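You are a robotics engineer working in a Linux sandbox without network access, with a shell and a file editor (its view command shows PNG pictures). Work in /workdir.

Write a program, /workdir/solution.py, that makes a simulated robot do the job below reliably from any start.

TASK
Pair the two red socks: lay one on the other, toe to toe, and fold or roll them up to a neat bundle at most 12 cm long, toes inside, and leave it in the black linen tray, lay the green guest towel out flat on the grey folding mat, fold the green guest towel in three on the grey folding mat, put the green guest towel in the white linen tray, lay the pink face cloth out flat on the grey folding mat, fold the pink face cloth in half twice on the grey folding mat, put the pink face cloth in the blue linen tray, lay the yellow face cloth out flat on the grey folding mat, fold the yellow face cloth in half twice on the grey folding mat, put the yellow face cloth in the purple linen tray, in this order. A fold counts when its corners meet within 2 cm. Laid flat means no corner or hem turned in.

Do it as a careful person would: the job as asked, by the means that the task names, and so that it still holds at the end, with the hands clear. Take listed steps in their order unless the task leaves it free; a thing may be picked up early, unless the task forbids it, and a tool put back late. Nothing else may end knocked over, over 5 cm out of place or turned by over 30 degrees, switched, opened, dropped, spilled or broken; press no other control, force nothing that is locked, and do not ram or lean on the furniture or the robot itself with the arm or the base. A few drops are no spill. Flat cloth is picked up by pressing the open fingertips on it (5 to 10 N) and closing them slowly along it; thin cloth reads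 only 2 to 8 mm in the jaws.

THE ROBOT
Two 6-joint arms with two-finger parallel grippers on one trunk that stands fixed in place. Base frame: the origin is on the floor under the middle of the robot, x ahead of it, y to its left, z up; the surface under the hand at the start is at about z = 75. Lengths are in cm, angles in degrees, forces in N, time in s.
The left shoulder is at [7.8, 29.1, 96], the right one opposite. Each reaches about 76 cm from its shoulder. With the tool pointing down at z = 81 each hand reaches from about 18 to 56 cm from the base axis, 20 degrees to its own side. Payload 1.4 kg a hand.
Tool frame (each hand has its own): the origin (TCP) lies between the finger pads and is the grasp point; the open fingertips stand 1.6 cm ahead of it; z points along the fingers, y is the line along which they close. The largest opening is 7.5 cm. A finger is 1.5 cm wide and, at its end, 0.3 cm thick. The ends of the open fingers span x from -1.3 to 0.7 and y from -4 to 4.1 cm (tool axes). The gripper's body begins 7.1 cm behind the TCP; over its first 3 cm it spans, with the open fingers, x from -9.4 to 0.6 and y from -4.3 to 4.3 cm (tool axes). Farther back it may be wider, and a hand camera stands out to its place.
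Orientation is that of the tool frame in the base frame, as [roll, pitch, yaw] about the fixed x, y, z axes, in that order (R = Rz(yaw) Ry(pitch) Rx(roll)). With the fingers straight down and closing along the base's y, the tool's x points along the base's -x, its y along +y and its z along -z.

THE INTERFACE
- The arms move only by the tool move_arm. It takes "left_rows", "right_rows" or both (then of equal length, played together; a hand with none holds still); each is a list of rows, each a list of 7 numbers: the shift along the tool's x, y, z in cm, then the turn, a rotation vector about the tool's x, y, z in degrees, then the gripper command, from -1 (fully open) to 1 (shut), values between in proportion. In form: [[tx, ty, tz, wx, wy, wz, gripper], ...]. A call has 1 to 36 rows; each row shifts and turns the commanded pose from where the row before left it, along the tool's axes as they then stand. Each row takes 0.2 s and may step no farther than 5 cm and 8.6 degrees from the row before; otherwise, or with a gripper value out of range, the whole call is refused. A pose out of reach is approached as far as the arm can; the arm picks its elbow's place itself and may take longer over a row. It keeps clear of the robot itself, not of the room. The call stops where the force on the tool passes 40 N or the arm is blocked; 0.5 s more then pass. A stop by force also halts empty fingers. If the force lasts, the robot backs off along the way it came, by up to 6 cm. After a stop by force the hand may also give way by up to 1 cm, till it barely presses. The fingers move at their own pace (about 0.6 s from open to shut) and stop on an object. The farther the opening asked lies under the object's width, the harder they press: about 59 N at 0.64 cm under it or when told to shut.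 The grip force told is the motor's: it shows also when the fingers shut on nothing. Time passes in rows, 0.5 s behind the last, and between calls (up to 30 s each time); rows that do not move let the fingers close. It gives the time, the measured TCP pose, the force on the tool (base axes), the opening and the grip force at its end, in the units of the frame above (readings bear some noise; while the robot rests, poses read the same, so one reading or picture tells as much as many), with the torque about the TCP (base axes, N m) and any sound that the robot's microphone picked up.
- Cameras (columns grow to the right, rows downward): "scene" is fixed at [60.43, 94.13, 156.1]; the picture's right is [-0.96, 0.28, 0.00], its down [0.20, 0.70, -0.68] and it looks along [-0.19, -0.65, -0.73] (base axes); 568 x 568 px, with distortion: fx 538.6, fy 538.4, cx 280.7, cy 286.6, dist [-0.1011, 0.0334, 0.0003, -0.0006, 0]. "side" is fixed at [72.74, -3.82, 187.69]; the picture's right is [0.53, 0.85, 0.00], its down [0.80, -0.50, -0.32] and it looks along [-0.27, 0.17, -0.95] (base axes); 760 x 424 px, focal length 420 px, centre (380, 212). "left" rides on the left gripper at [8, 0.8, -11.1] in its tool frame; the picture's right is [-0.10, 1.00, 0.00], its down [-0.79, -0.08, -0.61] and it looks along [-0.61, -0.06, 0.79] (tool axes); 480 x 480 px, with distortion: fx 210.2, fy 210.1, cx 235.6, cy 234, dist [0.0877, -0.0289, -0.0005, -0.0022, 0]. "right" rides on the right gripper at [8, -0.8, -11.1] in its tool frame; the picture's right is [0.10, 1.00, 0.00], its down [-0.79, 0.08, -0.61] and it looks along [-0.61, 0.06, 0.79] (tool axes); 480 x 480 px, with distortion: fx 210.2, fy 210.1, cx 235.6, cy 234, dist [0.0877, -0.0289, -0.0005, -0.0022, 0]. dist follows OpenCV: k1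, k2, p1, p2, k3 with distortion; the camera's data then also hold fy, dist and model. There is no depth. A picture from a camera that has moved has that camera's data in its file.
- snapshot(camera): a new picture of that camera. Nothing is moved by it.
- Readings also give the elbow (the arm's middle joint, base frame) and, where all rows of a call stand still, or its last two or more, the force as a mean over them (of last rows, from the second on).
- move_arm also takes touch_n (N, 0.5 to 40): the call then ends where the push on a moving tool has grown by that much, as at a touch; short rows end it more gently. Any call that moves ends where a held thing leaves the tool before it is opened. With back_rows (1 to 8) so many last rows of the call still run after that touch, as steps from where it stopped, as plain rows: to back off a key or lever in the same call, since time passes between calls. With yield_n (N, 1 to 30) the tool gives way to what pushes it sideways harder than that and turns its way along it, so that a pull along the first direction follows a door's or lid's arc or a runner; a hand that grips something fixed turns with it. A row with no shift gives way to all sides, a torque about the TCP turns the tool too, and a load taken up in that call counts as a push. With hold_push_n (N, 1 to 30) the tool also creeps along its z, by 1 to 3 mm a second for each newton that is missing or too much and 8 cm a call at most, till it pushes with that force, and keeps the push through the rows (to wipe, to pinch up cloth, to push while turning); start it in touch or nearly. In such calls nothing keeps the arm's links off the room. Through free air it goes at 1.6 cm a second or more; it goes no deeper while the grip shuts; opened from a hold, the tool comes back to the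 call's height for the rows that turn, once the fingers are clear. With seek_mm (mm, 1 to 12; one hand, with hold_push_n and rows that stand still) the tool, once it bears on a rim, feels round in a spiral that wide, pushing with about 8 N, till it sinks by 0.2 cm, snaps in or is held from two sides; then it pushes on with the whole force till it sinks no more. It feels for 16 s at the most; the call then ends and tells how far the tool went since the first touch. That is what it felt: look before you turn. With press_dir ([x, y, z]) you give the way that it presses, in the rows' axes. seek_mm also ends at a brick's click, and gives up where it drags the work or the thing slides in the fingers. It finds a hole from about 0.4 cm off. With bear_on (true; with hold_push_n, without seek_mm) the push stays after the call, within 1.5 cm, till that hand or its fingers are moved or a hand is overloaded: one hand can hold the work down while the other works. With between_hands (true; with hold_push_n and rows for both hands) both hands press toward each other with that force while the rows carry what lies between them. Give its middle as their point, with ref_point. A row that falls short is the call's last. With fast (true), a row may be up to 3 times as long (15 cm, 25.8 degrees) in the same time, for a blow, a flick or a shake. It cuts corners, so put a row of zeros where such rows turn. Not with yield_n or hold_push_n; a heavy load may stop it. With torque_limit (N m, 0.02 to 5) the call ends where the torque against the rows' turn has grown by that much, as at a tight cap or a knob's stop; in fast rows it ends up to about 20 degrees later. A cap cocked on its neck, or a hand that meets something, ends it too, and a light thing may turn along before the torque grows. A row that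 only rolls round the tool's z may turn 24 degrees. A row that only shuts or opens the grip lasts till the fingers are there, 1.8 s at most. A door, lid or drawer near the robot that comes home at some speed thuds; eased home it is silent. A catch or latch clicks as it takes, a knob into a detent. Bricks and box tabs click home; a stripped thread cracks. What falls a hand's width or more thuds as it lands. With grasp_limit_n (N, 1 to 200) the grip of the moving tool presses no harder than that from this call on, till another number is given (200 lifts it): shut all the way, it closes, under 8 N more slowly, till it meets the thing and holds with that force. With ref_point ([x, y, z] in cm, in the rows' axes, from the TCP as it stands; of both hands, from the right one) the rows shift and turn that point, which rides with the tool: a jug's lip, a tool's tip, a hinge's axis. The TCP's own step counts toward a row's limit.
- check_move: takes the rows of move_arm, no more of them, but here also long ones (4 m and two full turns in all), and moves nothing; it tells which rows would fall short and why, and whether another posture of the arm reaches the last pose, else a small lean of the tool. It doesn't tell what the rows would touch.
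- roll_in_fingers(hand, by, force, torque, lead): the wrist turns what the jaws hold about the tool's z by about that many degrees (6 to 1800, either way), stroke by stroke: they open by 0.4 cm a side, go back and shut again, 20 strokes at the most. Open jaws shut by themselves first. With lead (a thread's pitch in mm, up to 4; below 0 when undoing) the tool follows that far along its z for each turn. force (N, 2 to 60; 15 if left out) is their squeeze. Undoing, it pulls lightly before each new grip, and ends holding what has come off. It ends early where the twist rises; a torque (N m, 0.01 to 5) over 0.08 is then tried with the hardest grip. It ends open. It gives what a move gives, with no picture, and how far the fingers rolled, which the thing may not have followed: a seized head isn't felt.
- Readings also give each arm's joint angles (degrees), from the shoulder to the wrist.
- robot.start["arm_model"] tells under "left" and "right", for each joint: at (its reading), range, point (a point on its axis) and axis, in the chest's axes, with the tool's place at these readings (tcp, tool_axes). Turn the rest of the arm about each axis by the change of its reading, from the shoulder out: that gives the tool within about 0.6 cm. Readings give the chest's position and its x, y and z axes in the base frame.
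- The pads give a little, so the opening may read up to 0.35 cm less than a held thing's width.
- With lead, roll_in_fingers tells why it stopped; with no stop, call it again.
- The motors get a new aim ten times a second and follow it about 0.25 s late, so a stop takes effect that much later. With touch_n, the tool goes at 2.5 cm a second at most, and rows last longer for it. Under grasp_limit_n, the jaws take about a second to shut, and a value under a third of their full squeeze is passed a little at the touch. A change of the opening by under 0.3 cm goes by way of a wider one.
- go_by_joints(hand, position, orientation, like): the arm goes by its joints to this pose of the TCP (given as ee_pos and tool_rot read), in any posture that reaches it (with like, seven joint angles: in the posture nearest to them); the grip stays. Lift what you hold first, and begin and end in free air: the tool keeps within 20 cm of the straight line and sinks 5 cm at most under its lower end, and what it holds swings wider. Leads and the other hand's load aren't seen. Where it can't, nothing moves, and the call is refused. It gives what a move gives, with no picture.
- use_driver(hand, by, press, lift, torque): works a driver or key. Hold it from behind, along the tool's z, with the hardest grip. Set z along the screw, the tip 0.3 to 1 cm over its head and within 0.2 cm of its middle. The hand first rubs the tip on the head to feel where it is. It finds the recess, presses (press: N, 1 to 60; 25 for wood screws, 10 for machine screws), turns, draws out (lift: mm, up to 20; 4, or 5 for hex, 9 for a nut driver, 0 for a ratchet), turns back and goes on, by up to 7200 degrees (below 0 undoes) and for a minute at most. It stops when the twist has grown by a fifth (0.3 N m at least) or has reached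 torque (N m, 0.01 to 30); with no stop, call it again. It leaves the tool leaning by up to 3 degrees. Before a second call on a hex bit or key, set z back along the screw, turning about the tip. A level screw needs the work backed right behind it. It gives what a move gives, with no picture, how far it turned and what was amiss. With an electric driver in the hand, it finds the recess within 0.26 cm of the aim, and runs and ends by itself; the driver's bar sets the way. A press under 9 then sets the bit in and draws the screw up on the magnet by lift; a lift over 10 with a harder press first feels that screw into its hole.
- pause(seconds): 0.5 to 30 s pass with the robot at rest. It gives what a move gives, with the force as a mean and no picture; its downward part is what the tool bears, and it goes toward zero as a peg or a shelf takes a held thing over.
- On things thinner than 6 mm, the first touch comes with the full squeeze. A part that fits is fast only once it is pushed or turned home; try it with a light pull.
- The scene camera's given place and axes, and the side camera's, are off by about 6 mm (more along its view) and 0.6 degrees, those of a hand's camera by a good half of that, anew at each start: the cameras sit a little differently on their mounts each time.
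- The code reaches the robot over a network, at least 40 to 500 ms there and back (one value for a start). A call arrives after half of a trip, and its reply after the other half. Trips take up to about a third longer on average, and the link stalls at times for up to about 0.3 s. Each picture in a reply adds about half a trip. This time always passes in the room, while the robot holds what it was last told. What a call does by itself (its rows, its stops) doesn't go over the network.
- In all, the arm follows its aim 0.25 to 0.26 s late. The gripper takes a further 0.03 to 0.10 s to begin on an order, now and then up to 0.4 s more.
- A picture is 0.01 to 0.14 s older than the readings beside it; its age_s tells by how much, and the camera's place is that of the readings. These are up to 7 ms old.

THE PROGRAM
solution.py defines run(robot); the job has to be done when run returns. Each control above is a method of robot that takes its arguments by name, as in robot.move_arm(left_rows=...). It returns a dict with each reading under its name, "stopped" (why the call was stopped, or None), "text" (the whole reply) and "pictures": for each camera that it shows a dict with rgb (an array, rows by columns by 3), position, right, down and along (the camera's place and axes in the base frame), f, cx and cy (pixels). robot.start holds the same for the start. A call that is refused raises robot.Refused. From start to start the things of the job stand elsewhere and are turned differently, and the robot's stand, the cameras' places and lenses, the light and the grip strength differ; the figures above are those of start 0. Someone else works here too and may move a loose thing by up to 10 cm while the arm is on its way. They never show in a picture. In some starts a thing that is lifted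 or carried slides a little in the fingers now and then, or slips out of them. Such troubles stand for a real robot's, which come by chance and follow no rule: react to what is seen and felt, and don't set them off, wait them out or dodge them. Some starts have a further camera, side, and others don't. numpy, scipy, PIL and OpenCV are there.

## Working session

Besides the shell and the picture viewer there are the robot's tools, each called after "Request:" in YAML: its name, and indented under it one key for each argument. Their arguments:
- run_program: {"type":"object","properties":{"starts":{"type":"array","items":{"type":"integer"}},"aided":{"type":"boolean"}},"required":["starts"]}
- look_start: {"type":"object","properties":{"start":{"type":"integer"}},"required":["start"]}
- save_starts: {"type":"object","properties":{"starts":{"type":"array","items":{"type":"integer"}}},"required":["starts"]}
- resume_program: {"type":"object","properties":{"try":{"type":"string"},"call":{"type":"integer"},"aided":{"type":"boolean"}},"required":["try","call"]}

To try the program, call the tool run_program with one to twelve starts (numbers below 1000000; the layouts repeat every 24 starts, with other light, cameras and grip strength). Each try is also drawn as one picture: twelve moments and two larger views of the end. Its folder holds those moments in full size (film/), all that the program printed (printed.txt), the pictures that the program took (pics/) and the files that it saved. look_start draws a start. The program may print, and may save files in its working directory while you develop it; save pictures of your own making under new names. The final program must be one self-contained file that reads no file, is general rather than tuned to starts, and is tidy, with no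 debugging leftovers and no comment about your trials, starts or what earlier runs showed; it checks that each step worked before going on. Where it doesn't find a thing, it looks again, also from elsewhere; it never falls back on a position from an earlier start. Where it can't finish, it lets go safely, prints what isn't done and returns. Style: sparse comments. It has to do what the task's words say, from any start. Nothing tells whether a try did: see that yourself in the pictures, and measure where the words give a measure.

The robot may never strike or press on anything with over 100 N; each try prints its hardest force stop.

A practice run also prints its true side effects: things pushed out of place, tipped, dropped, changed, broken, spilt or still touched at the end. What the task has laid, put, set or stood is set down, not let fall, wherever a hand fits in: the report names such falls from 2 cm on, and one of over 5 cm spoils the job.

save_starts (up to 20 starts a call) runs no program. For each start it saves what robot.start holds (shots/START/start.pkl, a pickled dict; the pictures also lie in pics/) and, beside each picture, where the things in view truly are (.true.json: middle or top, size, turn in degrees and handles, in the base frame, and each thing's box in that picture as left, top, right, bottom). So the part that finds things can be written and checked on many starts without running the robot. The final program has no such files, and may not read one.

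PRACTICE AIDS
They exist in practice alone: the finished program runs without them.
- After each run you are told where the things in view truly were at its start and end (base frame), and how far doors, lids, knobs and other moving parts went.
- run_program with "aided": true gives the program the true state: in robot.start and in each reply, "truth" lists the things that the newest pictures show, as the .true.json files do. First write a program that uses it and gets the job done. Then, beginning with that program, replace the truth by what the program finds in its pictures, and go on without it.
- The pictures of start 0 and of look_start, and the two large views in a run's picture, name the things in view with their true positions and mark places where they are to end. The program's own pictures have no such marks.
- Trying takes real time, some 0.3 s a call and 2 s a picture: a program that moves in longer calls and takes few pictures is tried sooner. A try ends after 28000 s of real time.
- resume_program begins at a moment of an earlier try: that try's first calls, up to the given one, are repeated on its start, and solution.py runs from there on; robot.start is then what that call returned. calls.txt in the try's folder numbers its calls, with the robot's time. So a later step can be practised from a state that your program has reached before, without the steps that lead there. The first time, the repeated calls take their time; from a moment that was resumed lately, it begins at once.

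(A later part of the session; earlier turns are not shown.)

```bash
cd /workdir; cat src/d_rig.py src/e_see.py
```

```text
# ---------------------------------------------------------------- motion

CRUISE_Z = 85.0
BLOCKED = 10.0  # plans that cost this much can't be carried out

# tilts (about x and y) and spins (about z) by which a carrying hand may depart from the axes wished for
OFFSETS = np.array(sorted(((x, y, spin) for x in range(-72, 73, 8) for y in range(-72, 73, 8) if math.hypot(x, y) < 73
                           for spin in (0, 15, -15, 30, -30, 50, -50, 75, -75)), key=norm), float)
OFFSET_TURNS = (Rotation.from_rotvec(OFFSETS * [1, 1, 0], degrees=True)
                * Rotation.from_rotvec(OFFSETS * [0, 0, 1], degrees=True)).as_matrix()


def between(a, b, t):
    return a[0] + t * (b[0] - a[0]), a[1] @ rot(t * rotvec(a[1].T @ b[1]))


def other(hand):
    return HANDS[1 - HANDS.index(hand)]


def jaws(opening):
    return 1 - 2 * min(opening, 7.5) / 7.5


def tip_pose(tip, R):
    return tip - TIP * R[..., 2], R


def parked(hand):
    yaw = 55 * SIDE[hand]
    return at(arm_base(hand) + 22 * toward(yaw), 97), tool_frame(yaw)


class Rig:
    """Moves the hands and takes pictures, all in true poses."""

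    def __init__(self, robot):
        self.robot, self.now, self.world = robot, robot.start, World()
        self.command = {h: self.reading(h) for h in HANDS}
        self.grip = {h: jaws(self.gap(h)) for h in HANDS}

    def reading(self, hand):
        R = Rotation.from_euler("xyz", self.now[hand + "_tool_rot"], degrees=True).as_matrix()
        return np.array(self.now[hand + "_ee_pos"], float), R

    def pose(self, hand):
        return self.world.true_pose(hand, self.reading(hand))

    def tip(self, hand):
        p, R = self.pose(hand)
        return p + TIP * R[:, 2]

    def aim(self, hand):
        return self.world.true_pose(hand, self.command[hand])

    def gap(self, hand):
        return self.now[hand + "_finger_gap"]

    def force(self, hand):
        return np.array(self.now.get(hand + "_mean force", self.now[hand + "_contact_force"]), float)

    def mask_arms(self, view):
        for h in HANDS:
            p, R = self.reading(h)
            if h == view.name:
                view.free[310:, 60:440] = 0
                for s in (-1, 1):
                    y = self.gap(h) / 2
                    finger = [(1.3, y - 0.5, 1.9), (1.3, y + 0.9, 1.9), (1.0, y + 2.9, -5.5), (1.0, y - 0.5, -7),
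                              (-5, y - 0.6, -7), (-1.5, y - 0.6, 1.6)]
                    uv = view.project(p + (np.array(finger) * [1, s, 1]) @ R.T)
                    cv2.fillConvexPoly(view.free, cv2.convexHull(uv[uv[:, 0] > -1e3].astype(np.int32)), 0.0)
                continue
            pts = forward(h, inverse(h, *self.pose(h)))[2]
            for uv, depth, r in zip(view.project(pts), (pts - view.pos) @ view.R[:, 2], OUTER_RADII + 0.7):
                if depth > r and uv[0] > -1e3:
                    cv2.circle(view.free, (int(uv[0]), int(uv[1])), int(view.K[0, 0] * r / depth) + 2, 0.0, -1)
        return view

    def view_of(self, name, pic, **options):
        view = self.mask_arms(View(name, pic))
        return self.world.place(view, self.reading(name) if name in HANDS else None, **options)

    def look(self, name, **options):
        return self.view_of(name, self.robot.snapshot(camera=name)["pictures"][name], **options)

    # planning

    def room(self, hand, p, R):
        """For many poses: the room left to joint limits, robot and table, and the arm's balls."""
        q = self.world.read_joints(hand, p, R)
        pts = forward(hand, q)[2]
        slack = np.minimum(q - LIMITS[:, 0], LIMITS[:, 1] - q).min(1)
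        height = (p[:, 2:] + R[:, 2] @ HAND_BALLS[:, :3].T - HAND_BALLS[:, 5]).min(1)
        return np.min([slack / 4, body_gap(hand, pts) - 0.5, height], 0), pts

    def choose(self, wishes, rise=0.0):
        """wishes: hand -> (fingertip, axes to choose from, their costs). Returns the cost and each hand's choice."""
        ranked = []
        for h, (tip, Rs, cost) in wishes.items():
            room, pts = self.room(h, *tip_pose(tip, Rs))
            if rise:
                room = np.minimum(room, self.room(h, *tip_pose(tip + rise * UP, Rs))[0])
            cost = cost + (room < 0) * (BLOCKED - 5 * room) + 0.3 * np.clip(1.5 - room, 0, 1.5)
            order = np.argsort(cost)[:120]
            ranked.append((order, cost[order], pts[order]))
        if len(ranked) == 1:
            return ranked[0][1][0], {h: ranked[0][0][0] for h in wishes}
        (ia, ca, a), (ib, cb, b) = ranked
        if arm_gaps(a[:1], b[:1]) > 3.5:
            return ca[0] + cb[0], dict(zip(wishes, (ia[0], ib[0])))
        gap = arm_gaps(a, b)
        total = ca[:, None] + cb + 0.6 * np.maximum(3.5 - gap, 0) + (gap < 1.2) * BLOCKED
        i, j = np.unravel_index(total.argmin(), total.shape)
        return total[i, j], dict(zip(wishes, (ia[i], ib[j])))

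    def route(self, paths):
        """paths: hand -> list of (fingertip, axes wished for). Returns the worst cost and poses within reach."""
        poses, last, worst = {h: [] for h in paths}, {}, 0.0
        for stops in zip(*paths.values()):
            for count in (60, len(OFFSETS)):
                offsets, wishes = OFFSETS[:count], {}
                for h, (tip, R) in zip(paths, stops):
                    cost = ((offsets / [40, 40, 45]) ** 2 + ((offsets - last.get(h, offsets)) / 40) ** 2).sum(1)
                    wishes[h] = (tip, OFFSET_TURNS[:count] @ R, cost)
                cost, chosen = self.choose(wishes)
                if cost < 0.5:
                    break
            worst = max(worst, cost)
            for h, i in chosen.items():
                last[h] = 0.7 * OFFSETS[i]
                poses[h].append(tip_pose(wishes[h][0], wishes[h][1][i]))
        return worst, poses

    def swing(self, starts, goals):
        """Poses along the joints' straight way, kept high in between, and the least room on it."""
        t, poses, pts, room = np.linspace(0, 1, 13)[:, None], {}, [], 9.0
        for h in HANDS:
            a, b = starts[h], goals.get(h, starts[h])
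            p, R, _ = forward(h, (1 - t) * inverse(h, *a) + t * inverse(h, *b))
            ramps = [end[0][2] + 1.5 * np.linalg.norm(p[:, :2] - end[0][:2], axis=1) for end in (a, b)]
            p[:, 2] = np.maximum(p[:, 2], np.minimum(np.minimum(*ramps), CRUISE_Z + TIP))
            left, balls = self.room(h, p, R)
            pts.append(balls)
            if h in goals:
                poses[h], room = list(zip(p, R))[1:], min(room, left[1:-1].min() - min(left[0], left[-1], 0) + 0.4)
        gap = np.diag(arm_gaps(*pts))
        return poses, min(room, gap[1:-1].min() - min(gap[0], gap[-1], 4.0) + 0.5)

    # moving

    def play(self, tracks, onward=False, **options):
        """tracks: hand -> list of (position, axes, grip), one a row. Returns why it ended early, or None.
        With `onward` it goes on past rows that fall short and past the loss of what a hand held."""
        count, k, first = max(len(t) for t in tracks.values()), 2.9 if options.get("fast") else 1.0, 0
        while first < count:
            rows = {}
            for h, track in tracks.items():
                p, R = self.command[h]
                rows[h + "_rows"] = []
                for i in range(first, min(first + 36, count)):
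                    *pose, g = track[min(i, len(track) - 1)]
                    p2, R2, _ = forward(h, self.world.read_joints(h, *pose))
                    shift, turn = R.T @ (p2 - p), rotvec(R.T @ R2)
                    shift *= min(1.0, 4.95 * k / (norm(shift) + 1e-9)) * (norm(shift) > 0.02)
                    turn *= min(1.0, 8.5 * k / (norm(turn) + 1e-9)) * (norm(turn) > 0.05)
                    rows[h + "_rows"].append([float(v) for v in (*shift, *turn, g)])
                    p, R = p + R @ shift, R @ rot(turn)
                self.command[h], self.grip[h] = (p, R), g
            self.now = self.robot.move_arm(**rows, **options)
            why = self.now["stopped"] or next((s for s in self.now["text"].split("\n") if "out of reach" in s), None)
            if not why:
                first += 36
                continue
            for h in tracks:
                self.command[h] = self.reading(h)
            row = re.search(r"row (\d+)", why)
            if not (onward and row and ("out of reach" in why or "left the tool" in why)):
                return why
            first += max(1, int(row.group(1)))
        return None

    def go(self, poses, step=4.0, grip=None, **options):
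        """Straight through each hand's list of poses, at `step` cm a row at most; the hands pass theirs together."""
        ways = {h: [self.aim(h)] + p for h, p in poses.items()}
        turn, joint = (18.0, 13.0) if options.get("fast") else (8.0, 8.0)
        legs = np.max([[max(norm(b[0] - a[0]) / step, norm(rotvec(a[1].T @ b[1])) / turn,
                            np.abs(wrap(inverse(h, *b) - inverse(h, *a)))[:3].max() / joint, 1e-3)
                        for a, b in zip(way, way[1:])] for h, way in ways.items()], 0)
        clock = np.r_[0, np.cumsum(legs)]
        marks = np.linspace(0, clock[-1], math.ceil(clock[-1]) + 1)[1:]
        if options.get("fast"):
            marks = np.r_[marks[:-1] - 0.3 * marks[0], clock[-1] - marks[0] * vec(0.6, 0.15, 0, 0)]
        stops = np.interp(marks, clock, np.arange(len(clock)) * (1 - 1e-9))
        return self.play({h: [(*between(way[int(s)], way[int(s) + 1], s % 1), self.grip[h] if grip is None else grip)
                              for s in stops] for h, way in ways.items()}, **options)

    def hold_still(self, grips, **options):
        """grips: hand -> gripper command for each row."""
        return self.play({h: [(*self.aim(h), g) for g in gs] for h, gs in grips.items()}, **options)

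    def carry(self, paths, step=3.5, **options):
        return self.go(self.route(paths)[1], step, onward=True, **options)

    def travel(self, goals, grip=OPEN):
        """Takes empty hands to their goals; a hand without one stands aside."""
        here, aside = {h: self.aim(h) for h in HANDS}, {h: parked(h) for h in HANDS}
        goals = {**aside, **goals}
        plans = [[goals]] + [[{h: goals[h]}, goals] for h in HANDS] + [[{h: aside[h]}, goals] for h in HANDS]
        best = (-1e9, None)
        for plan in plans + [[aside, goals]] + [[{h: aside[h]}, aside, {h: goals[h]}, goals] for h in HANDS]:
            state, legs = dict(here), []
            for leg in plan:
                leg = {h: g for h, g in leg.items() if norm(g[0] - state[h][0]) + norm(g[1] - state[h][1]) > 0.05
                       and not (g is aside[h] and norm(g[0] - state[h][0]) < 3)}
                if leg:
                    legs.append(self.swing(state, leg))
                    state.update(leg)
            room = min((leg[1] for leg in legs), default=0.0)
            if room > best[0]:
                best = (room, legs)
            if room >= 0:
                break
        for poses, _ in best[1]:
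            why = self.go(poses, 9.0, grip, fast=True, onward=True)
            if why:
                return why
        return None
# ---------------------------------------------------------------- shapes

CLOTH_Z = 75.7
STEP = 0.25  # spacing of an outline's points


def cross(a, b):
    return a[..., 0] * b[..., 1] - a[..., 1] * b[..., 0]


def line_through(pts):
    mid = pts.mean(0)
    along = np.linalg.svd(pts - mid, full_matrices=False)[2][0]
    return mid, along * (1 if along @ (pts[-1] - pts[0]) >= 0 else -1)


def meeting(a, b):
    return a[0] + a[1] * cross(b[0] - a[0], b[1]) / (cross(a[1], b[1]) + 1e-9)


def likeness(ch, colour):
    """1 at the colour, -1 at any other; cloth says nothing about the mat or tray under it."""
    own = TINT_TABLE[TINT_NAMES.index("grey" if colour in GREYS else colour)]
    ways = [own - t for t in TINT_TABLE if (t != own).any()]
    like = np.clip(np.min([1 + (ch[..., :2] - own) @ w * (2 / (w @ w)) for w in ways], 0), -1, 1)
    if colour in GREYS:
        like = np.minimum(like, np.interp(ch[..., 2], *GREYS[colour]))
    if colour in CLOTH_COLOURS:
        return like
    return like * ~np.isin(nearest_tint(ch)[0], [TINT_NAMES.index(name) for name in CLOTH_COLOURS])


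class Patch:
    """A square of the table from above: over 0 where it has the colour, under 0 where not, 0 where unseen."""

    def __init__(self, views, colour, centre, half, z=CLOTH_Z, cell=0.2):
        self.origin, self.cell, self.views, self.colour, self.z = centre - half, cell, views, colour, z
        grid = raised(self.origin + cell * np.indices((round(2 * half / cell) + 1,) * 2).transpose(1, 2, 0), z)
        total, shade, weight = np.zeros((3,) + grid.shape[:2])
        for view in views:
            uv = view.project(grid)
            ch = sample(view.ch, uv)
            w = (sample(view.free, uv) > 0.99) * (view.K[0, 0] * (view.pos[2] - z) / ((grid - view.pos) ** 2).sum(-1)) ** 6
            total, shade, weight = total + w * likeness(ch, colour), shade + w * ch[..., 2], weight + w
        self.seen = weight > 0
        self.value, self.shade = ((a / np.maximum(weight, 1e-12)).astype(np.float32) for a in (total, shade))

    def at(self, pts, layer=None):
        return sample(self.value if layer is None else layer, ((pts - self.origin) / self.cell)[..., ::-1])

    def outlines(self, least=12.0):
        """The pieces of that colour, largest first."""
        disc = cv2.getStructuringElement(cv2.MORPH_ELLIPSE, (3, 3))
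        mask = cv2.morphologyEx((cv2.GaussianBlur(self.value, (0, 0), 0.6) > 0.02).astype(np.uint8), cv2.MORPH_OPEN, disc)
        labels, count = ndimage.label(mask)
        sizes = np.bincount(labels.ravel())[1:] * self.cell ** 2
        return [Outline(self, ndimage.binary_fill_holes(labels == k + 1)) for k in np.argsort(-sizes) if sizes[k] > least]

    def fit_rectangle(self, size, yaws, middle=0.15):
        """Score up to 1, centre and yaw of the rectangle whose border parts the colour best from the rest."""
        n, best = math.ceil((math.hypot(*size) / 2 + 2) / self.cell), (-2.0,)
        grid = self.cell * (np.indices((2 * n + 1,) * 2).transpose(1, 2, 0) - n)
        for yaw in yaws:
            out = (np.abs(grid @ rot([0, 0, yaw])[:2, :2]) - np.divide(size, 2)).max(-1)
            kernel = np.interp(out, (-2.5, -1.5, -0.2, 0.2, 1.2, 2.0), (middle, 1, 1, -1, -1, 0)).astype(np.float32)
            score = cv2.filter2D(self.value, -1, kernel / np.abs(kernel).sum(), borderType=cv2.BORDER_CONSTANT)
            place = self.origin + self.cell * np.array(np.unravel_index(score.argmax(), score.shape))
            best = max(best, (float(score.max()), place, yaw), key=lambda b: b[0])
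        return best

    def shift_to(self, close, point, radius=4.5, reach=3.0):
        """How far what lies around `point` has moved in a closer look, and how much is then left unexplained."""
        around = np.mgrid[-radius:radius + 0.1:0.3, -radius:radius + 0.1:0.3].reshape(2, -1).T
        around = around[np.linalg.norm(around, axis=1) < radius] + point
        shifts = np.mgrid[-reach:reach + 0.01:0.15, -reach:reach + 0.01:0.15].reshape(2, -1).T
        now, before = np.clip(2 * close.at(around), -1, 1), np.clip(2 * self.at(around - shifts[:, None]), -1, 1)
        off = (np.abs(now) * (now - before) ** 2).sum(1) / (4 * np.abs(now).sum() + 1e-6)
        k = (off + 0.006 * (shifts ** 2).sum(1)).argmin()
        return shifts[k], off[k]


class Corner:
    """A point where an outline turns sharply outward."""

    def __init__(self, outline, i):
        P = np.roll(outline.pts, -i, 0)
        lines = [line_through(side) for side in (P[-3:-13:-1], P[3:13])]
        apex = meeting(*lines)
        self.point = P[0] + (apex - P[0]) * min(1.0, 0.3 / (norm(apex - P[0]) + 1e-6))
        self.out = heading(lines[1][1]) + (heading(lines[0][1]) - heading(lines[1][1])) % 360 / 2 + 180
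        self.angle = (heading(P[-6] - P[0]) - heading(P[6] - P[0])) % 360
        self.run = min(STEP * int(np.argmax(np.r_[np.abs(cross(way[3:60] - mid, along)) > 0.5, True]))
                       for way, (mid, along) in zip((P[::-1], P), lines))
        near = outline.cells[np.linalg.norm(outline.cells - self.point, axis=1) < 3.5]
        near = near[outline.distance(near) > 0.4]
        self.ripple = float(outline.patch.at(near, outline.patch.shade).std()) if len(near) > 6 else 0.3

    def chance(self, expected):
        """Of being one of the cloth's own corners: those are sharp, smooth, straight-sided and where they were left."""
        off = min((norm(self.point - p) for p in expected), default=99.0)
        odds = (3.06 * math.exp(-(off / 3) ** 2) - 1.75 * np.clip(self.angle - 92, 0, 70) / 20
                - 0.87 * math.log(self.ripple + 0.02) + 1.06 * math.log(self.run + 1) - 1.7)
        return 1 / (1 + math.exp(-odds))


class Outline:
    """The border of a piece, counter-clockwise."""

    def __init__(self, patch, mask):
        self.patch, self.cells = patch, patch.origin + patch.cell * np.argwhere(mask)
        self.area, self.centre = len(self.cells) * patch.cell ** 2, self.cells.mean(0)
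        hidden = np.pad(~patch.seen, 1, constant_values=True)
        self.hidden = patch.origin + patch.cell * np.argwhere(mask & ndimage.binary_dilation(hidden, iterations=2)[1:-1, 1:-1])
        ring = max(cv2.findContours(mask.astype(np.uint8), cv2.RETR_EXTERNAL, cv2.CHAIN_APPROX_NONE)[0], key=len)
        ring = ndimage.gaussian_filter1d(patch.origin + patch.cell * ring[:, 0, ::-1], 1.0, axis=0, mode="wrap")
        ring = ring[::1 if cross(ring, np.roll(ring, -1, 0)).sum() > 0 else -1]
        ring = np.r_[ring, ring[:1]]
        run = np.r_[0, np.cumsum(np.linalg.norm(np.diff(ring, axis=0), axis=1))]
        marks = np.linspace(0, run[-1], max(48, round(run[-1] / STEP)), endpoint=False)
        self.pts = np.stack([np.interp(marks, run, ring[:, k]) for k in range(2)], 1)

    def corners(self):
        P, turn = self.pts, 0
        for k in (4, 9):
            a, b = P - np.roll(P, k, 0), np.roll(P, -k, 0) - P
            turn = turn + np.degrees(np.arctan2(cross(a, b), (a * b).sum(1))) / 2
        peaks = np.flatnonzero((turn == ndimage.maximum_filter1d(turn, 13, mode="wrap")) & (turn > 30))
        return [Corner(self, i) for i in peaks]

    def distance(self, pts):
        return np.linalg.norm(np.asarray(pts)[..., None, :] - self.pts, axis=-1).min(-1)

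    def length(self):
        return max(cv2.minAreaRect(self.pts.astype(np.float32))[1])

    def quad(self):
        """The four straight sides that fit best, as corners counter-clockwise."""
        (x, y), size, yaw = cv2.minAreaRect(self.pts.astype(np.float32))
        corners = rectangle(vec(x, y), yaw, size)
        for reach in (2.0, 0.7):
            lines = []
            for a, b in zip(corners, np.roll(corners, -1, 0)):
                along, rel = unit(b - a), self.pts - a
                t = rel @ along / (norm(b - a) + 1e-6)
                near = (t > 0.08) & (t < 0.92) & (np.abs(cross(along, rel)) < reach)
                line = line_through(self.pts[near][np.argsort(t[near])]) if near.sum() > 0.4 * norm(b - a) / STEP > 2 else None
                lines.append(line or (a, along))
            corners = np.array([meeting(lines[k - 1], lines[k]) for k in range(4)])
        return corners

    def misfit(self, corners):
        """How far the outline strays from a polygon."""
        return float(self.distance(np.linspace(corners, np.roll(corners, -1, 0), 25, endpoint=False)).max())


def sides(corners):
    return np.linalg.norm(np.roll(corners, -1, 0) - corners, axis=1)


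def outward(corners):
    """The outward normal of each side."""
    return (np.roll(corners, -1, 0) - corners)[:, ::-1] * [1, -1] / sides(corners)[:, None]


def side_facing(corners, way):
    return int((outward(corners) @ way).argmax())


def off_square(corners, size):
    """How far a quad's sides and diagonals are from those of a rectangle of that size."""
    lengths = min(np.abs(np.roll(sides(corners), k) - np.tile(size, 2)).max() for k in (0, 1))
    return max(lengths, abs(norm(corners[0] - corners[2]) - norm(corners[1] - corners[3])) / 2)


class Sock:
    """A flat sock: the middles of toe, bend and cuff, and the ways that foot and leg point."""

    def __init__(self, outline):
        self.outline, P, cells = outline, outline.pts, outline.cells
        span = np.linalg.norm(P[:, None] - P, axis=-1)
        i, j = np.unravel_index(span.argmax(), span.shape)
        chord, mid = unit(P[j] - P[i]), (P[i] + P[j]) / 2
        limbs = [cells[s * (cells - mid) @ chord > 2.5] for s in (1, -1)]
        for _ in range(2):
            lines = [line_through(limb) for limb in limbs]
            lines = [(m, way * np.sign(way @ (m - mid))) for m, way in lines]
            self.bend = meeting(*lines) if abs(cross(lines[0][1], lines[1][1])) > 0.25 else outline.centre
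            limbs = [cells[(cells - self.bend) @ way > 3] for _, way in lines]
        ends = []
        for limb, (m, way) in zip(limbs, lines):
            t = (limb - m) @ way
            last = limb[t > t.max() - 3].mean(0)
            ends.append(((t > t.max() - 1.3).sum(), last + way * (t.max() - (last - m) @ way), way))
        (_, self.toe, self.foot), (_, self.cuff, self.leg) = sorted(ends, key=lambda e: e[0])
        self.length = norm(self.toe - self.bend) + norm(self.cuff - self.bend)


class Tray:
    def __init__(self, colour, size):
        self.colour, self.size, self.centre, self.yaw = colour, size, None, 0.0

    def locate(self, views, centre, half):
        """Score, centre and yaw; only the tray's footprint has its colour at the heights of both rim and table."""
        rim, foot = (Patch(views, self.colour, centre, half, z, 0.5 if half > 40 else 0.25) for z in (RIM_Z, TABLE_Z + 0.3))
        rim.value = np.minimum(rim.value, foot.value)
        rim.value[:max(0, round((PLATE[0] - rim.origin[0]) / rim.cell))] = 0
        yaw = rim.fit_rectangle(self.size, range(-90, 90, 6) if self.size[0] != self.size[1] else range(-45, 45, 6))[2]
        return rim.fit_rectangle(self.size, yaw + np.arange(-4, 5.0))

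    def update(self, views, least=0.3):
        """Looks for the tray around its last place; False if it isn't seen there."""
        score, *place = self.locate(views, self.centre, max(self.size) / 2 + 13)
        if score > least:
            self.centre, self.yaw = place
        return score > least

    def corners(self, grow=0.0):
        return rectangle(self.centre, self.yaw, np.add(self.size, 2 * grow))

    def beyond(self, pts):
        """How far points lie outside the rim; below 0 inside."""
        return (np.abs((pts - self.centre) @ rot([0, 0, self.yaw])[:2, :2]) - np.divide(self.size, 2)).max(-1)
```

```bash
cd /workdir; cat src/f_hands.py src/g_cloth.py
```

```text
# ---------------------------------------------------------------- handling cloth

HOVER = 4.0
EMPTY_GAP = 0.09
TRAY_SIZES = {"black": (16.0, 16.0), "white": (30.0, 17.2), "blue": (15.8, 15.8), "purple": (15.8, 15.8)}


def spaced(points, step=7.0):
    """The polyline after its first point, with no leg longer than `step`."""
    return [p for a, b in zip(points, points[1:]) for p in np.linspace(a, b, math.ceil(norm(b - a) / step + 1e-6) + 1)[1:]]


class Spot:
    """Where to pinch: one finger lands on `point`, the other `opening` farther toward the heading `out`, which may be
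    missed by `give` degrees. The cloth there is to go to `ends`, turned by `turn`, and flipped if `over`."""

    def __init__(self, point, out, give=15, opening=3.6, ends=None, turn=0.0, over=False, height=0.2, dip=4.0):
        self.point, self.out, self.give, self.opening = point, out, give, opening
        self.ends, self.turn, self.over = point if ends is None else ends, turn, over
        self.height, self.dip = height, dip

    def spin(self, out):
        """How far a hand that closed along `out` has to turn."""
        return self.turn - (out - self.out) * (2 if self.over else 1)

    def choices(self, hand, crowding):
        """Fingertip places, axes, costs and closing headings; the outer finger dips to get under the cloth's edge."""
        off, side, lean = (a.ravel() for a in np.meshgrid(
            np.linspace(-self.give, self.give, 2 * math.ceil(self.give / 12) + 1), (90, -90),
            (0, 7, -7, 14, -14, 21, -21, 27, 32, 37, 41)))
        out = self.out + off
        yaw, ways = out + side, np.c_[np.cos(np.radians(out)), np.sin(np.radians(out))]
        twist = wrap(yaw - heading(self.point - arm_base(hand)))
        later = twist + self.spin(out) + heading(self.point - arm_base(hand)) - heading(self.ends - arm_base(hand))
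        cost = (0.5 * (off / max(self.give, 12)) ** 2 + (lean / 35) ** 2 + (twist / 200) ** 2
                + (np.maximum(np.abs(later) - 95, 0) / 40) ** 2
                + np.maximum(crowding(self.point + 0 * ways), crowding(self.point + self.opening * ways)))
        return raised(self.point + ways * self.opening / 2, MAT_Z), tipped(-ways, self.dip) @ tool_frame(yaw, lean), cost, out


class Grip:
    """How a hand takes hold of a spot."""

    def __init__(self, spot, tip, axes, out):
        self.spot, self.tip, self.axes, self.out = spot, tip, axes, out
        self.ends, self.yaw = spot.ends, heading(-perp(axes[:2, 1]))

    def turned(self, share):
        """Upright axes after that share of the turn that the spot asks for."""
        return tool_frame(self.yaw + share * self.spot.spin(self.out))


class Hands(Rig):
    """Looks at cloth and trays, pinches cloth and lets it go."""

    def __init__(self, robot):
        super().__init__(robot)
        self.trays = {colour: Tray(colour, size) for colour, size in TRAY_SIZES.items()}
        self.looks, self.other_cloth, self.missed = {h: 0 for h in HANDS}, [], []

    def on_mat(self, x, y):
        return self.world.x[:2] + toward(self.world.x[2]) * x + toward(self.world.x[2] + 90) * y

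    def overhang(self, pts):
        rel = (pts - self.world.x[:2]) @ rot([0, 0, self.world.x[2]])[:2, :2]
        return (np.abs(rel) - np.array(MAT_SIZE) / 2).max(-1)

    def found_trays(self):
        return [tray for tray in self.trays.values() if tray.centre is not None]

    def tray_room(self, pts):
        return np.min([np.full(len(pts), 99.0)] + [tray.beyond(pts) for tray in self.found_trays()], 0)

    def crowding(self, pts):
        """The cost of putting a finger down at these places."""
        on_cloth = np.any([np.zeros(len(pts))] + [patch.at(pts) > 0.2 for patch in self.other_cloth], 0)
        return BLOCKED * (np.abs(self.tray_room(pts)) < 1.5) + 6.0 * on_cloth

    # looking

    def get_bearings(self):
        """Finds the mat, which the cameras are set by, and the trays."""
        pictures = self.robot.start["pictures"]
        if self.world.find_mat([self.mask_arms(View("scene", pictures["scene"]))]) < 0.25:
            self.travel({})
            pictures = {name: self.robot.snapshot(camera=name)["pictures"][name] for name in ("scene",) + HANDS}
            if self.world.find_mat([self.mask_arms(View(*item)) for item in pictures.items()]) < 0.12:
                raise Failed("can't find the grey folding mat")
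        views = [self.view_of(name, pictures[name], tips=name in HANDS) for name in ("scene",) + HANDS]
        for tray in self.trays.values():
            self.spot_tray(tray, views[:1])

    def viewpoint(self, pts):
        """The hand and pose that show these places best."""
        yaw, lean, z = (a.ravel() for a in np.meshgrid(np.arange(-150, 151, 15.0), (0, 6, 12, 19, 27, 36), (104, 101, 97)))
        Rs, ahead = tool_frame(yaw, lean), np.c_[np.cos(np.radians(yaw)), np.sin(np.radians(yaw))]
        camera = Rs @ vec(8, 0, -11.1 - TIP)
        near, far = ((z - TIP + camera[:, 2] - MAT_Z) * np.tan(np.radians(lean + a)) for a in (-7, 28))
        across = ahead[:, ::-1] * [-1, 1]
        u, v = ahead @ pts.T, across @ pts.T
        place = (ahead * (u.max(1) + u.min(1) - near - far)[:, None] + across * (v.max(1) + v.min(1))[:, None]) / 2
        tips = np.c_[place - camera[:, :2], z - TIP]
        cost = 0.25 * np.maximum(np.ptp(u, axis=1) - (far - near), 0) + (lean / 20) ** 2 + (104 - z) / 20
        options = []
        for h in HANDS:
            turn = np.degrees(np.arccos(np.clip(((Rs * self.aim(h)[1]).sum((1, 2)) - 1) / 2, -1, 1)))
            effort = turn / 300 + np.linalg.norm(tips - self.aim(h)[0], axis=1) / 120
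            total, chosen = self.choose({h: (tips, Rs, cost + effort)})
            options.append((total, h, tip_pose(tips[chosen[h]], Rs[chosen[h]])))
        return min(options, key=lambda o: o[0])[1:]

    def view_over(self, pts):
        hand, pose = self.viewpoint(pts)
        self.travel({hand: pose})
        self.looks[hand] += 1
        return self.look(hand, tips=self.looks[hand] < 3 and self.gap(hand) > 7.3)

    def sweep(self):
        """Ever more views of the table: the fixed camera's, then those of the hands from above."""
        views = [self.look("scene")]
        yield views
        for shift in ((0, 0), (26, 18), (26, -18), (0, -34), (0, 42), (30, 40)):
            views.append(self.view_over(rectangle(self.on_mat(*shift), 0, (26, 36))))
            yield views

    def spot_tray(self, tray, views):
        score, *place = tray.locate(views, self.on_mat(12, 25), 42)
        if score > 0.2:
            tray.centre, tray.yaw = place
        return score > 0.2

    def find_tray(self, colour):
        tray, views = self.trays[colour], self.sweep()
        while True:
            for _ in range(2 * (tray.centre is not None)):
                before, view = tray.centre, self.view_over(tray.corners(3))
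                seen = tray.update([view])
                self.robot.keep("tray", [view]); self.robot.say("tray", colour, seen, tray.centre, tray.yaw, self.robot.tray_error(tray))  #DEV
                if not seen:
                    break
                if norm(tray.centre - before) < 5:
                    return tray
            if not any(self.spot_tray(tray, more) for more in views):
                raise Failed(f"can't find the {colour} linen tray")

    def search(self, colour):
        """Pieces of that colour anywhere on the table."""
        middle = self.on_mat(8, 8)
        for views in self.sweep():
            found = [o for o in Patch(views, colour, middle, 58, CLOTH_Z + 1, 0.5).outlines(20)
                     if 12 < o.centre[0] < 82 and o.centre[1] < middle[1] + 52]
            if found:
                return found
        raise Failed(f"can't find anything {colour}")

    def survey(self, colour, around=None, z=CLOTH_Z):
        """Whole outlines of the pieces of that colour, looked for first around the given places."""
        for attempt in range(3):
            if around is None or attempt:
                found = self.search(colour)
                around = np.concatenate([o.pts for o in found if o.area > 0.3 * found[0].area])
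            views, centre, focus = [], (around.max(0) + around.min(0)) / 2, around
            for _ in range(3):
                views.append(self.view_over(focus))
                found = Patch(views, colour, centre, 40, z).outlines()
                found = [o for o in found if o.area > 0.25 * found[0].area and o.distance(around).min() < 20]
                hidden = [o.hidden for o in found if len(o.hidden) > 3]
                if not hidden:
                    break
                focus = np.concatenate([h + d for h in hidden for d in rectangle(vec(0, 0), 0, (10, 10))])
            if found:
                self.other_cloth = [Patch(views, c, centre, 40, CLOTH_Z, 0.5) for c in CLOTH_COLOURS if c != colour]
                for tray in self.found_trays():
                    if tray.beyond(found[0].pts).min() < 8:
                        tray.update(views, 0.4)
                self.robot.keep(colour, views, found)  #DEV
                return found
        raise Failed(f"can't get a look at anything {colour}")

    # pinching

    def misses(self, point):
        return sum(norm(point - p) < 4.5 for p in self.missed)

    def plan_pinch(self, spots):
        """The cost, and each hand's grip."""
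        choices = {h: spot.choices(h, self.crowding) for h, spot in spots.items()}
        cost, chosen = self.choose({h: c[:3] for h, c in choices.items()}, rise=HOVER)
        return cost, {h: Grip(spots[h], choices[h][0][i], choices[h][1][i], choices[h][3][i]) for h, i in chosen.items()}

    def pinch(self, outline, grips, hover=HOVER):
        """Takes the grips after a close look at each. False, with open hands, if the cloth has moved or is missed."""
        if self.travel({h: tip_pose(g.tip + hover * UP, g.axes) for h, g in grips.items()}):
            self.missed += [g.spot.point for g in grips.values()]
            return False
        downs, patch = {}, outline.patch
        for h, g in grips.items():
            close = Patch([self.look(h, own=False)], patch.colour, g.tip[:2], 8, patch.z)
            shift, off = patch.shift_to(close, g.tip[:2])
            self.robot.keep("close", close.views); self.robot.say("close", h, shift, off, "yaw/lean", g.yaw, math.degrees(math.acos(min(1, -g.axes[2, 2]))))  #DEV
            if off > 0.15 or norm(shift) > 2.7:
                return False
            self.command[h], g.ends = self.reading(h), g.spot.ends + shift * g.spot.over
            downs[h] = [(*tip_pose(g.tip + at(shift, z), g.axes), jaws(g.spot.opening))
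                        for z in g.spot.height + (hover - g.spot.height) * vec(0.75, 0.47, 0.2, 0)]
        if not self.play(downs):
            self.robot.say("down", *[x for h in grips for x in (self.tip(h), self.force(h))])  #DEV
            self.hold_still({h: [self.grip[h]] * 3 + [(self.grip[h] + SHUT) / 2, SHUT, SHUT] for h in grips}, hold_push_n=7.0)
            for h, g in grips.items():
                p = self.reading(h)[0]
                self.command[h], g.tip = (at((p + self.command[h][0]) / 2, p[2] - 0.4), self.command[h][1]), self.tip(h)
            self.robot.pinched(grips)  #DEV
            if self.holding(grips):
                self.missed = []
                return True
        self.missed += [g.spot.point for h, g in grips.items() if not self.holding([h])]
        self.let_go(grips)
        return False

    def holding(self, hands):
        return all(self.grip[h] > 0.9 and self.gap(h) > EMPTY_GAP for h in hands)

    def let_go(self, hands, opening=3.0, away=(0.0, 0.0), rise=5.0):
        aims = {h: self.aim(h) for h in hands}
        ways = self.route({h: [(p + TIP * R[:, 2] + at(np.multiply(away, min(1, 2 * t)), rise * t), R) for t in (0.2, 0.55, 1)]
                           for h, (p, R) in aims.items()})[1]
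        grips = {h: min(self.grip[h], jaws(opening + self.gap(h) * (self.grip[h] > 0.9))) for h in hands}
        self.play({h: [(*pose, grips[h]) for pose in [aims[h]] + ways[h]] for h in hands}, onward=True)

    def stand_down(self):
        """Sets down whatever is still held and takes the hands out of the way."""
        for h in HANDS:
            if self.holding([h]):
                way = spaced([self.tip(h), at(self.on_mat(0, 12 * SIDE[h]), CRUISE_Z + 5), at(self.on_mat(0, 12 * SIDE[h]), MAT_Z + 2)])
                self.carry({h: [(p, self.aim(h)[1]) for p in way]})
            if self.tip(h)[2] < CRUISE_Z - 3:
                self.let_go([h])
        self.travel({})
# ---------------------------------------------------------------- laying out

CORNER_BITE = 3.0  # from a corner's tip to the inner finger


class Linen:
    def __init__(self, colour, kind, size, tray):
        self.colour, self.name, self.size, self.tray = colour, f"{colour} {kind}", size, tray
        self.diagonal = math.hypot(*size)


class Spreader(Hands):
    """Opens crumpled cloth and lays it flat on the mat."""

    def corner_spot(self, corner, give, **more):
        bite = CORNER_BITE + 0.8 * self.misses(corner.point)
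        return Spot(corner.point - bite * toward(corner.out), corner.out, give, bite + 0.6, dip=self.robot.vary("dip", 2.0, 5.0), **more)

    def pair_spots(self, left, right):
        """Spots for two corners, with the turn that brings each to point outward when the cloth is laid."""
        spots, turn = {}, wrap(self.world.x[2] + 90 - heading(left.point - right.point))
        for h, c in zip(HANDS, (left, right)):
            out = wrap(SIDE[h] * (c.out + turn) - 90) + 90
            twist = SIDE[h] * ((125 if out > 60 else -55) - out)
            spots[h] = self.corner_spot(c, 40, ends=self.on_mat(0, 12 * SIDE[h]), turn=turn + twist)
        return spots

    def any_hold(self, outline):
        """Grips for one hand wherever the piece can be reached."""
        inner = outline.cells[::max(1, len(outline.cells) // 40)]
        spots = [Spot(p, heading(p - outline.centre), 90, 4.5, height=1.0, dip=0.0) for p in inner[outline.distance(inner) > 1.0]]
        plans = [(*self.plan_pinch({h: s}), s.point) for s in spots for h in HANDS]
        cost, grips, _ = min(plans, key=lambda p: p[0] + 3 * self.misses(p[2]) - norm(p[2] - outline.centre) / 10,
                             default=(BLOCKED, None, None))
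        if cost >= BLOCKED:
            raise Failed(f"can't reach the {outline.patch.colour} cloth")
        return grips

    def next_hold(self, linen, outline, expected, spent, pairs):
        """The grips, for one hand or two, that promise to open the cloth most; `spent` places were just held together."""
        (long, short), options = linen.size, []
        rated = [(c, c.chance(expected) * 0.5 ** self.misses(c.point)) for c in outline.corners()]
        self.robot.oracle(linen, rated, expected)  #DEV
        for i, (a, chance) in enumerate(rated):
            worth = 0.12 * chance + 0.001 * norm(a.point - outline.centre) * 0.5 ** self.misses(a.point)
            options += [(worth, {h: self.corner_spot(a, 60)}) for h in HANDS]
            for b, its_chance in rated[:i * pairs]:
                d = norm(a.point - b.point)
                on_edge = outline.distance(np.linspace(a.point, b.point, 12)).max() < 2.5
                worth = 0.3 if d > long + 1.5 else 1.0 if d > long - 4 and on_edge else 0.45 if d > short + 1.5 else 0.35
                if long > short + 5 and d < short + 1.5:
                    worth = 0.05 if on_edge and d > short - 4 else 0.2
                if all(any(norm(c.point - p) < 4 for p in spent) for c in (a, b)):
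                    worth *= 0.3
                if d > 12:
                    options += [(worth * chance * its_chance, self.pair_spots(*pair)) for pair in ((a, b), (b, a))]
        best = (0.003, None)
        for worth, spots in sorted(options, key=lambda o: -o[0]):
            if worth <= best[0]:
                break
            cost, grips = self.plan_pinch(spots)
            if len(spots) == 2:
                cost += (wrap(heading(spots["left"].point - spots["right"].point) - 90) / 70) ** 2
            if cost < BLOCKED:
                best = max(best, (worth / (1 + 0.08 * cost), grips), key=lambda o: o[0])
        return best[1] or self.any_hold(outline)

    def drape(self, grips, length, lanes=(0, -3, 3), ways=range(0, 360, 15)):
        """Lets cloth hang from one hand and lays it on the mat, trailing. Returns where its two ends should be."""
        (hand, grip), = grips.items()
        best = (1e9,)
        for way, share, x, y in itertools.product(ways, (1.0, 0.85, 0.7), lanes, (-8, -4, 0, 4, 8)):
            half = toward(way) * share * (length - 2) / 2
            ends = self.on_mat(x, y) + np.array([-half, half])
            own = np.linalg.norm(ends - arm_base(hand), axis=1)
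            both = np.linalg.norm(ends[np.argsort(-ends[:, 1])] - [arm_base(h) for h in HANDS], axis=1)
            beyond = np.r_[self.overhang(ends) + 1, own - 55, 24 - own, both - 52, 23 - ends[:, 0], 2 * (5 - self.tray_room(ends))]
            cost = (np.maximum(beyond, 0).sum() + 14 * (1 - share) + 3 * toward(way)[0] ** 2 + abs(x - lanes[0]) / 3
                    + norm(ends[0] - grip.tip[:2]) / 40)
            best = min(best, (cost, way, ends), key=lambda o: o[0])
        _, way, (tail, head) = best
        facing = heading(head - arm_base(hand)) + wrap(way + 90 - heading(head - arm_base(hand)), 180)
        top = at(tail - 2 * toward(way), MAT_Z + length - 1)
        up = spaced([grip.tip, grip.tip + 5 * UP, at(grip.tip + 0.2 * (top - grip.tip), MAT_Z + 18), top])
        down = spaced([top, at(head - 2 * toward(way), MAT_Z + 2.5), at(head, MAT_Z + 1.2)])
        twist = wrap(facing - heading(head - arm_base(hand))) - wrap(grip.yaw - heading(grip.tip[:2] - arm_base(hand)))
        frames = [tool_frame(heading(p[:2] - arm_base(hand)) + wrap(grip.yaw - heading(grip.tip[:2] - arm_base(hand))) + t * twist)
                  for p, t in zip(up, np.linspace(0, 1, len(up)))]
        self.carry({hand: list(zip(up + down, frames + [tool_frame(facing)] * len(down)))}, 4.5)
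        self.let_go(grips)
        return [head + 2 * toward(way), tail]

    def berth(self, span, depth, far=False):
        """Where on the mat to set down the middle between two hands that hold the near or the far edge."""
        room = max(0.0, (MAT_SIZE[1] - span) / 2 - 3.7)
        x, y = (3.3 if span > 30 else 1.5) + (depth / 2 - 2) * (1 if far else -1), np.clip(-self.world.x[1], -room, room)
        while y > -room - max(2.3, span / 2 - 16) and self.tray_room(self.on_mat(x, y + span / 2)[None])[0] < 3:
            y -= 0.5
        return at(self.on_mat(x, y), MAT_Z + 0.9)

    def spread(self, grips, width, depth, taut=True, far=False):
        """Lifts cloth with both hands, may draw it taut, and lays it down trailing. Returns where the held corners lie."""
        tips, behind = np.array([grips[h].tip for h in HANDS]), at(toward(self.world.x[2] + 180 * far), 0)
        start, angle = tips.mean(0), heading(tips[0] - tips[1])
        span, turn = norm(tips[0] - tips[1]) - (1.0 if taut else 0.2), wrap(self.world.x[2] + 90 - angle)
        top = self.berth(max(span, width - 4), depth, far) + behind * (depth + 0.5 - 4 * far) + UP * (depth - 0.5)

        def abreast(middles, spans, shares):
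            spans, shares = (np.broadcast_to(a, len(middles)) for a in (spans, shares))
            return {h: [(m + at(toward(angle + t * turn), 0) * s * SIDE[h] / 2, grips[h].turned(t))
                        for m, s, t in zip(middles, spans, shares)] for h in HANDS}

        up = spaced([start, start + 4 * UP, at(start + 0.3 * (top - start), MAT_Z + 16), top], 6)
        self.carry(abreast(up, span, np.linspace(0, 1, len(up))), 4.5)
        if taut and self.holding(HANDS):
            self.carry(abreast([top] * 3, np.linspace(span, math.hypot(width, depth) - 2, 4)[1:], 1), 1.0, touch_n=5.0)
            span = norm(self.tip("left") - self.tip("right")) - 0.8
        self.robot.say("taut", span, self.gap("left"), self.gap("right"))  #DEV
        end = self.berth(max(span, width - 4), depth, far)
        self.carry(abreast([top] + spaced([top, end + 3 * behind + 1.5 * UP, end], 6), span, 1), 3.5)
        held = [self.tip(h)[:2] + toward(self.world.x[2] + 125 * SIDE[h]) * 2 for h in HANDS if self.holding([h])]
        self.let_go(HANDS)
        return held

    def lies_flat(self, linen, outline, slack):
        quad = outline.quad()
        self.robot.note("flat", linen, outline)  #DEV
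        return (outline.misfit(quad) < 0.85 + slack and off_square(quad, linen.size) < 1.5 + 2 * slack
                and self.overhang(quad).max() < 1.5)

    def lay_out(self, linen, outline=None):
        """Brings the linen flat onto the mat and returns its outline; linen whose outline is given is laid afresh."""
        expected, spent, two_handed, afresh = [], [], 0, outline is not None
        for turn in range(22):
            outline = outline or self.survey(linen.colour, self.world.mat(shrink=3) if turn else None)[0]
            if not afresh and self.lies_flat(linen, outline, np.interp(turn, (6, 20), (0, 0.5))):
                return outline
            self.robot.fresh("dip")  #DEV
            grips = self.next_hold(linen, outline, expected, spent, two_handed < 6)
            self.robot.say("hold", *[x for h, g in grips.items() for x in (h, g.spot.point, g.out, g.spot.turn)])  #DEV
            if not self.pinch(outline, grips):
                outline = self.survey(linen.colour, outline.pts)[0]
                continue
            two_handed, outline, afresh = (two_handed + 1) * (len(grips) == 2), None, False
            expected = self.spread(grips, *linen.size) if two_handed else self.drape(grips, linen.diagonal)
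            spent = expected if two_handed else []
        raise Failed(f"the {linen.name} won't lie flat")
```

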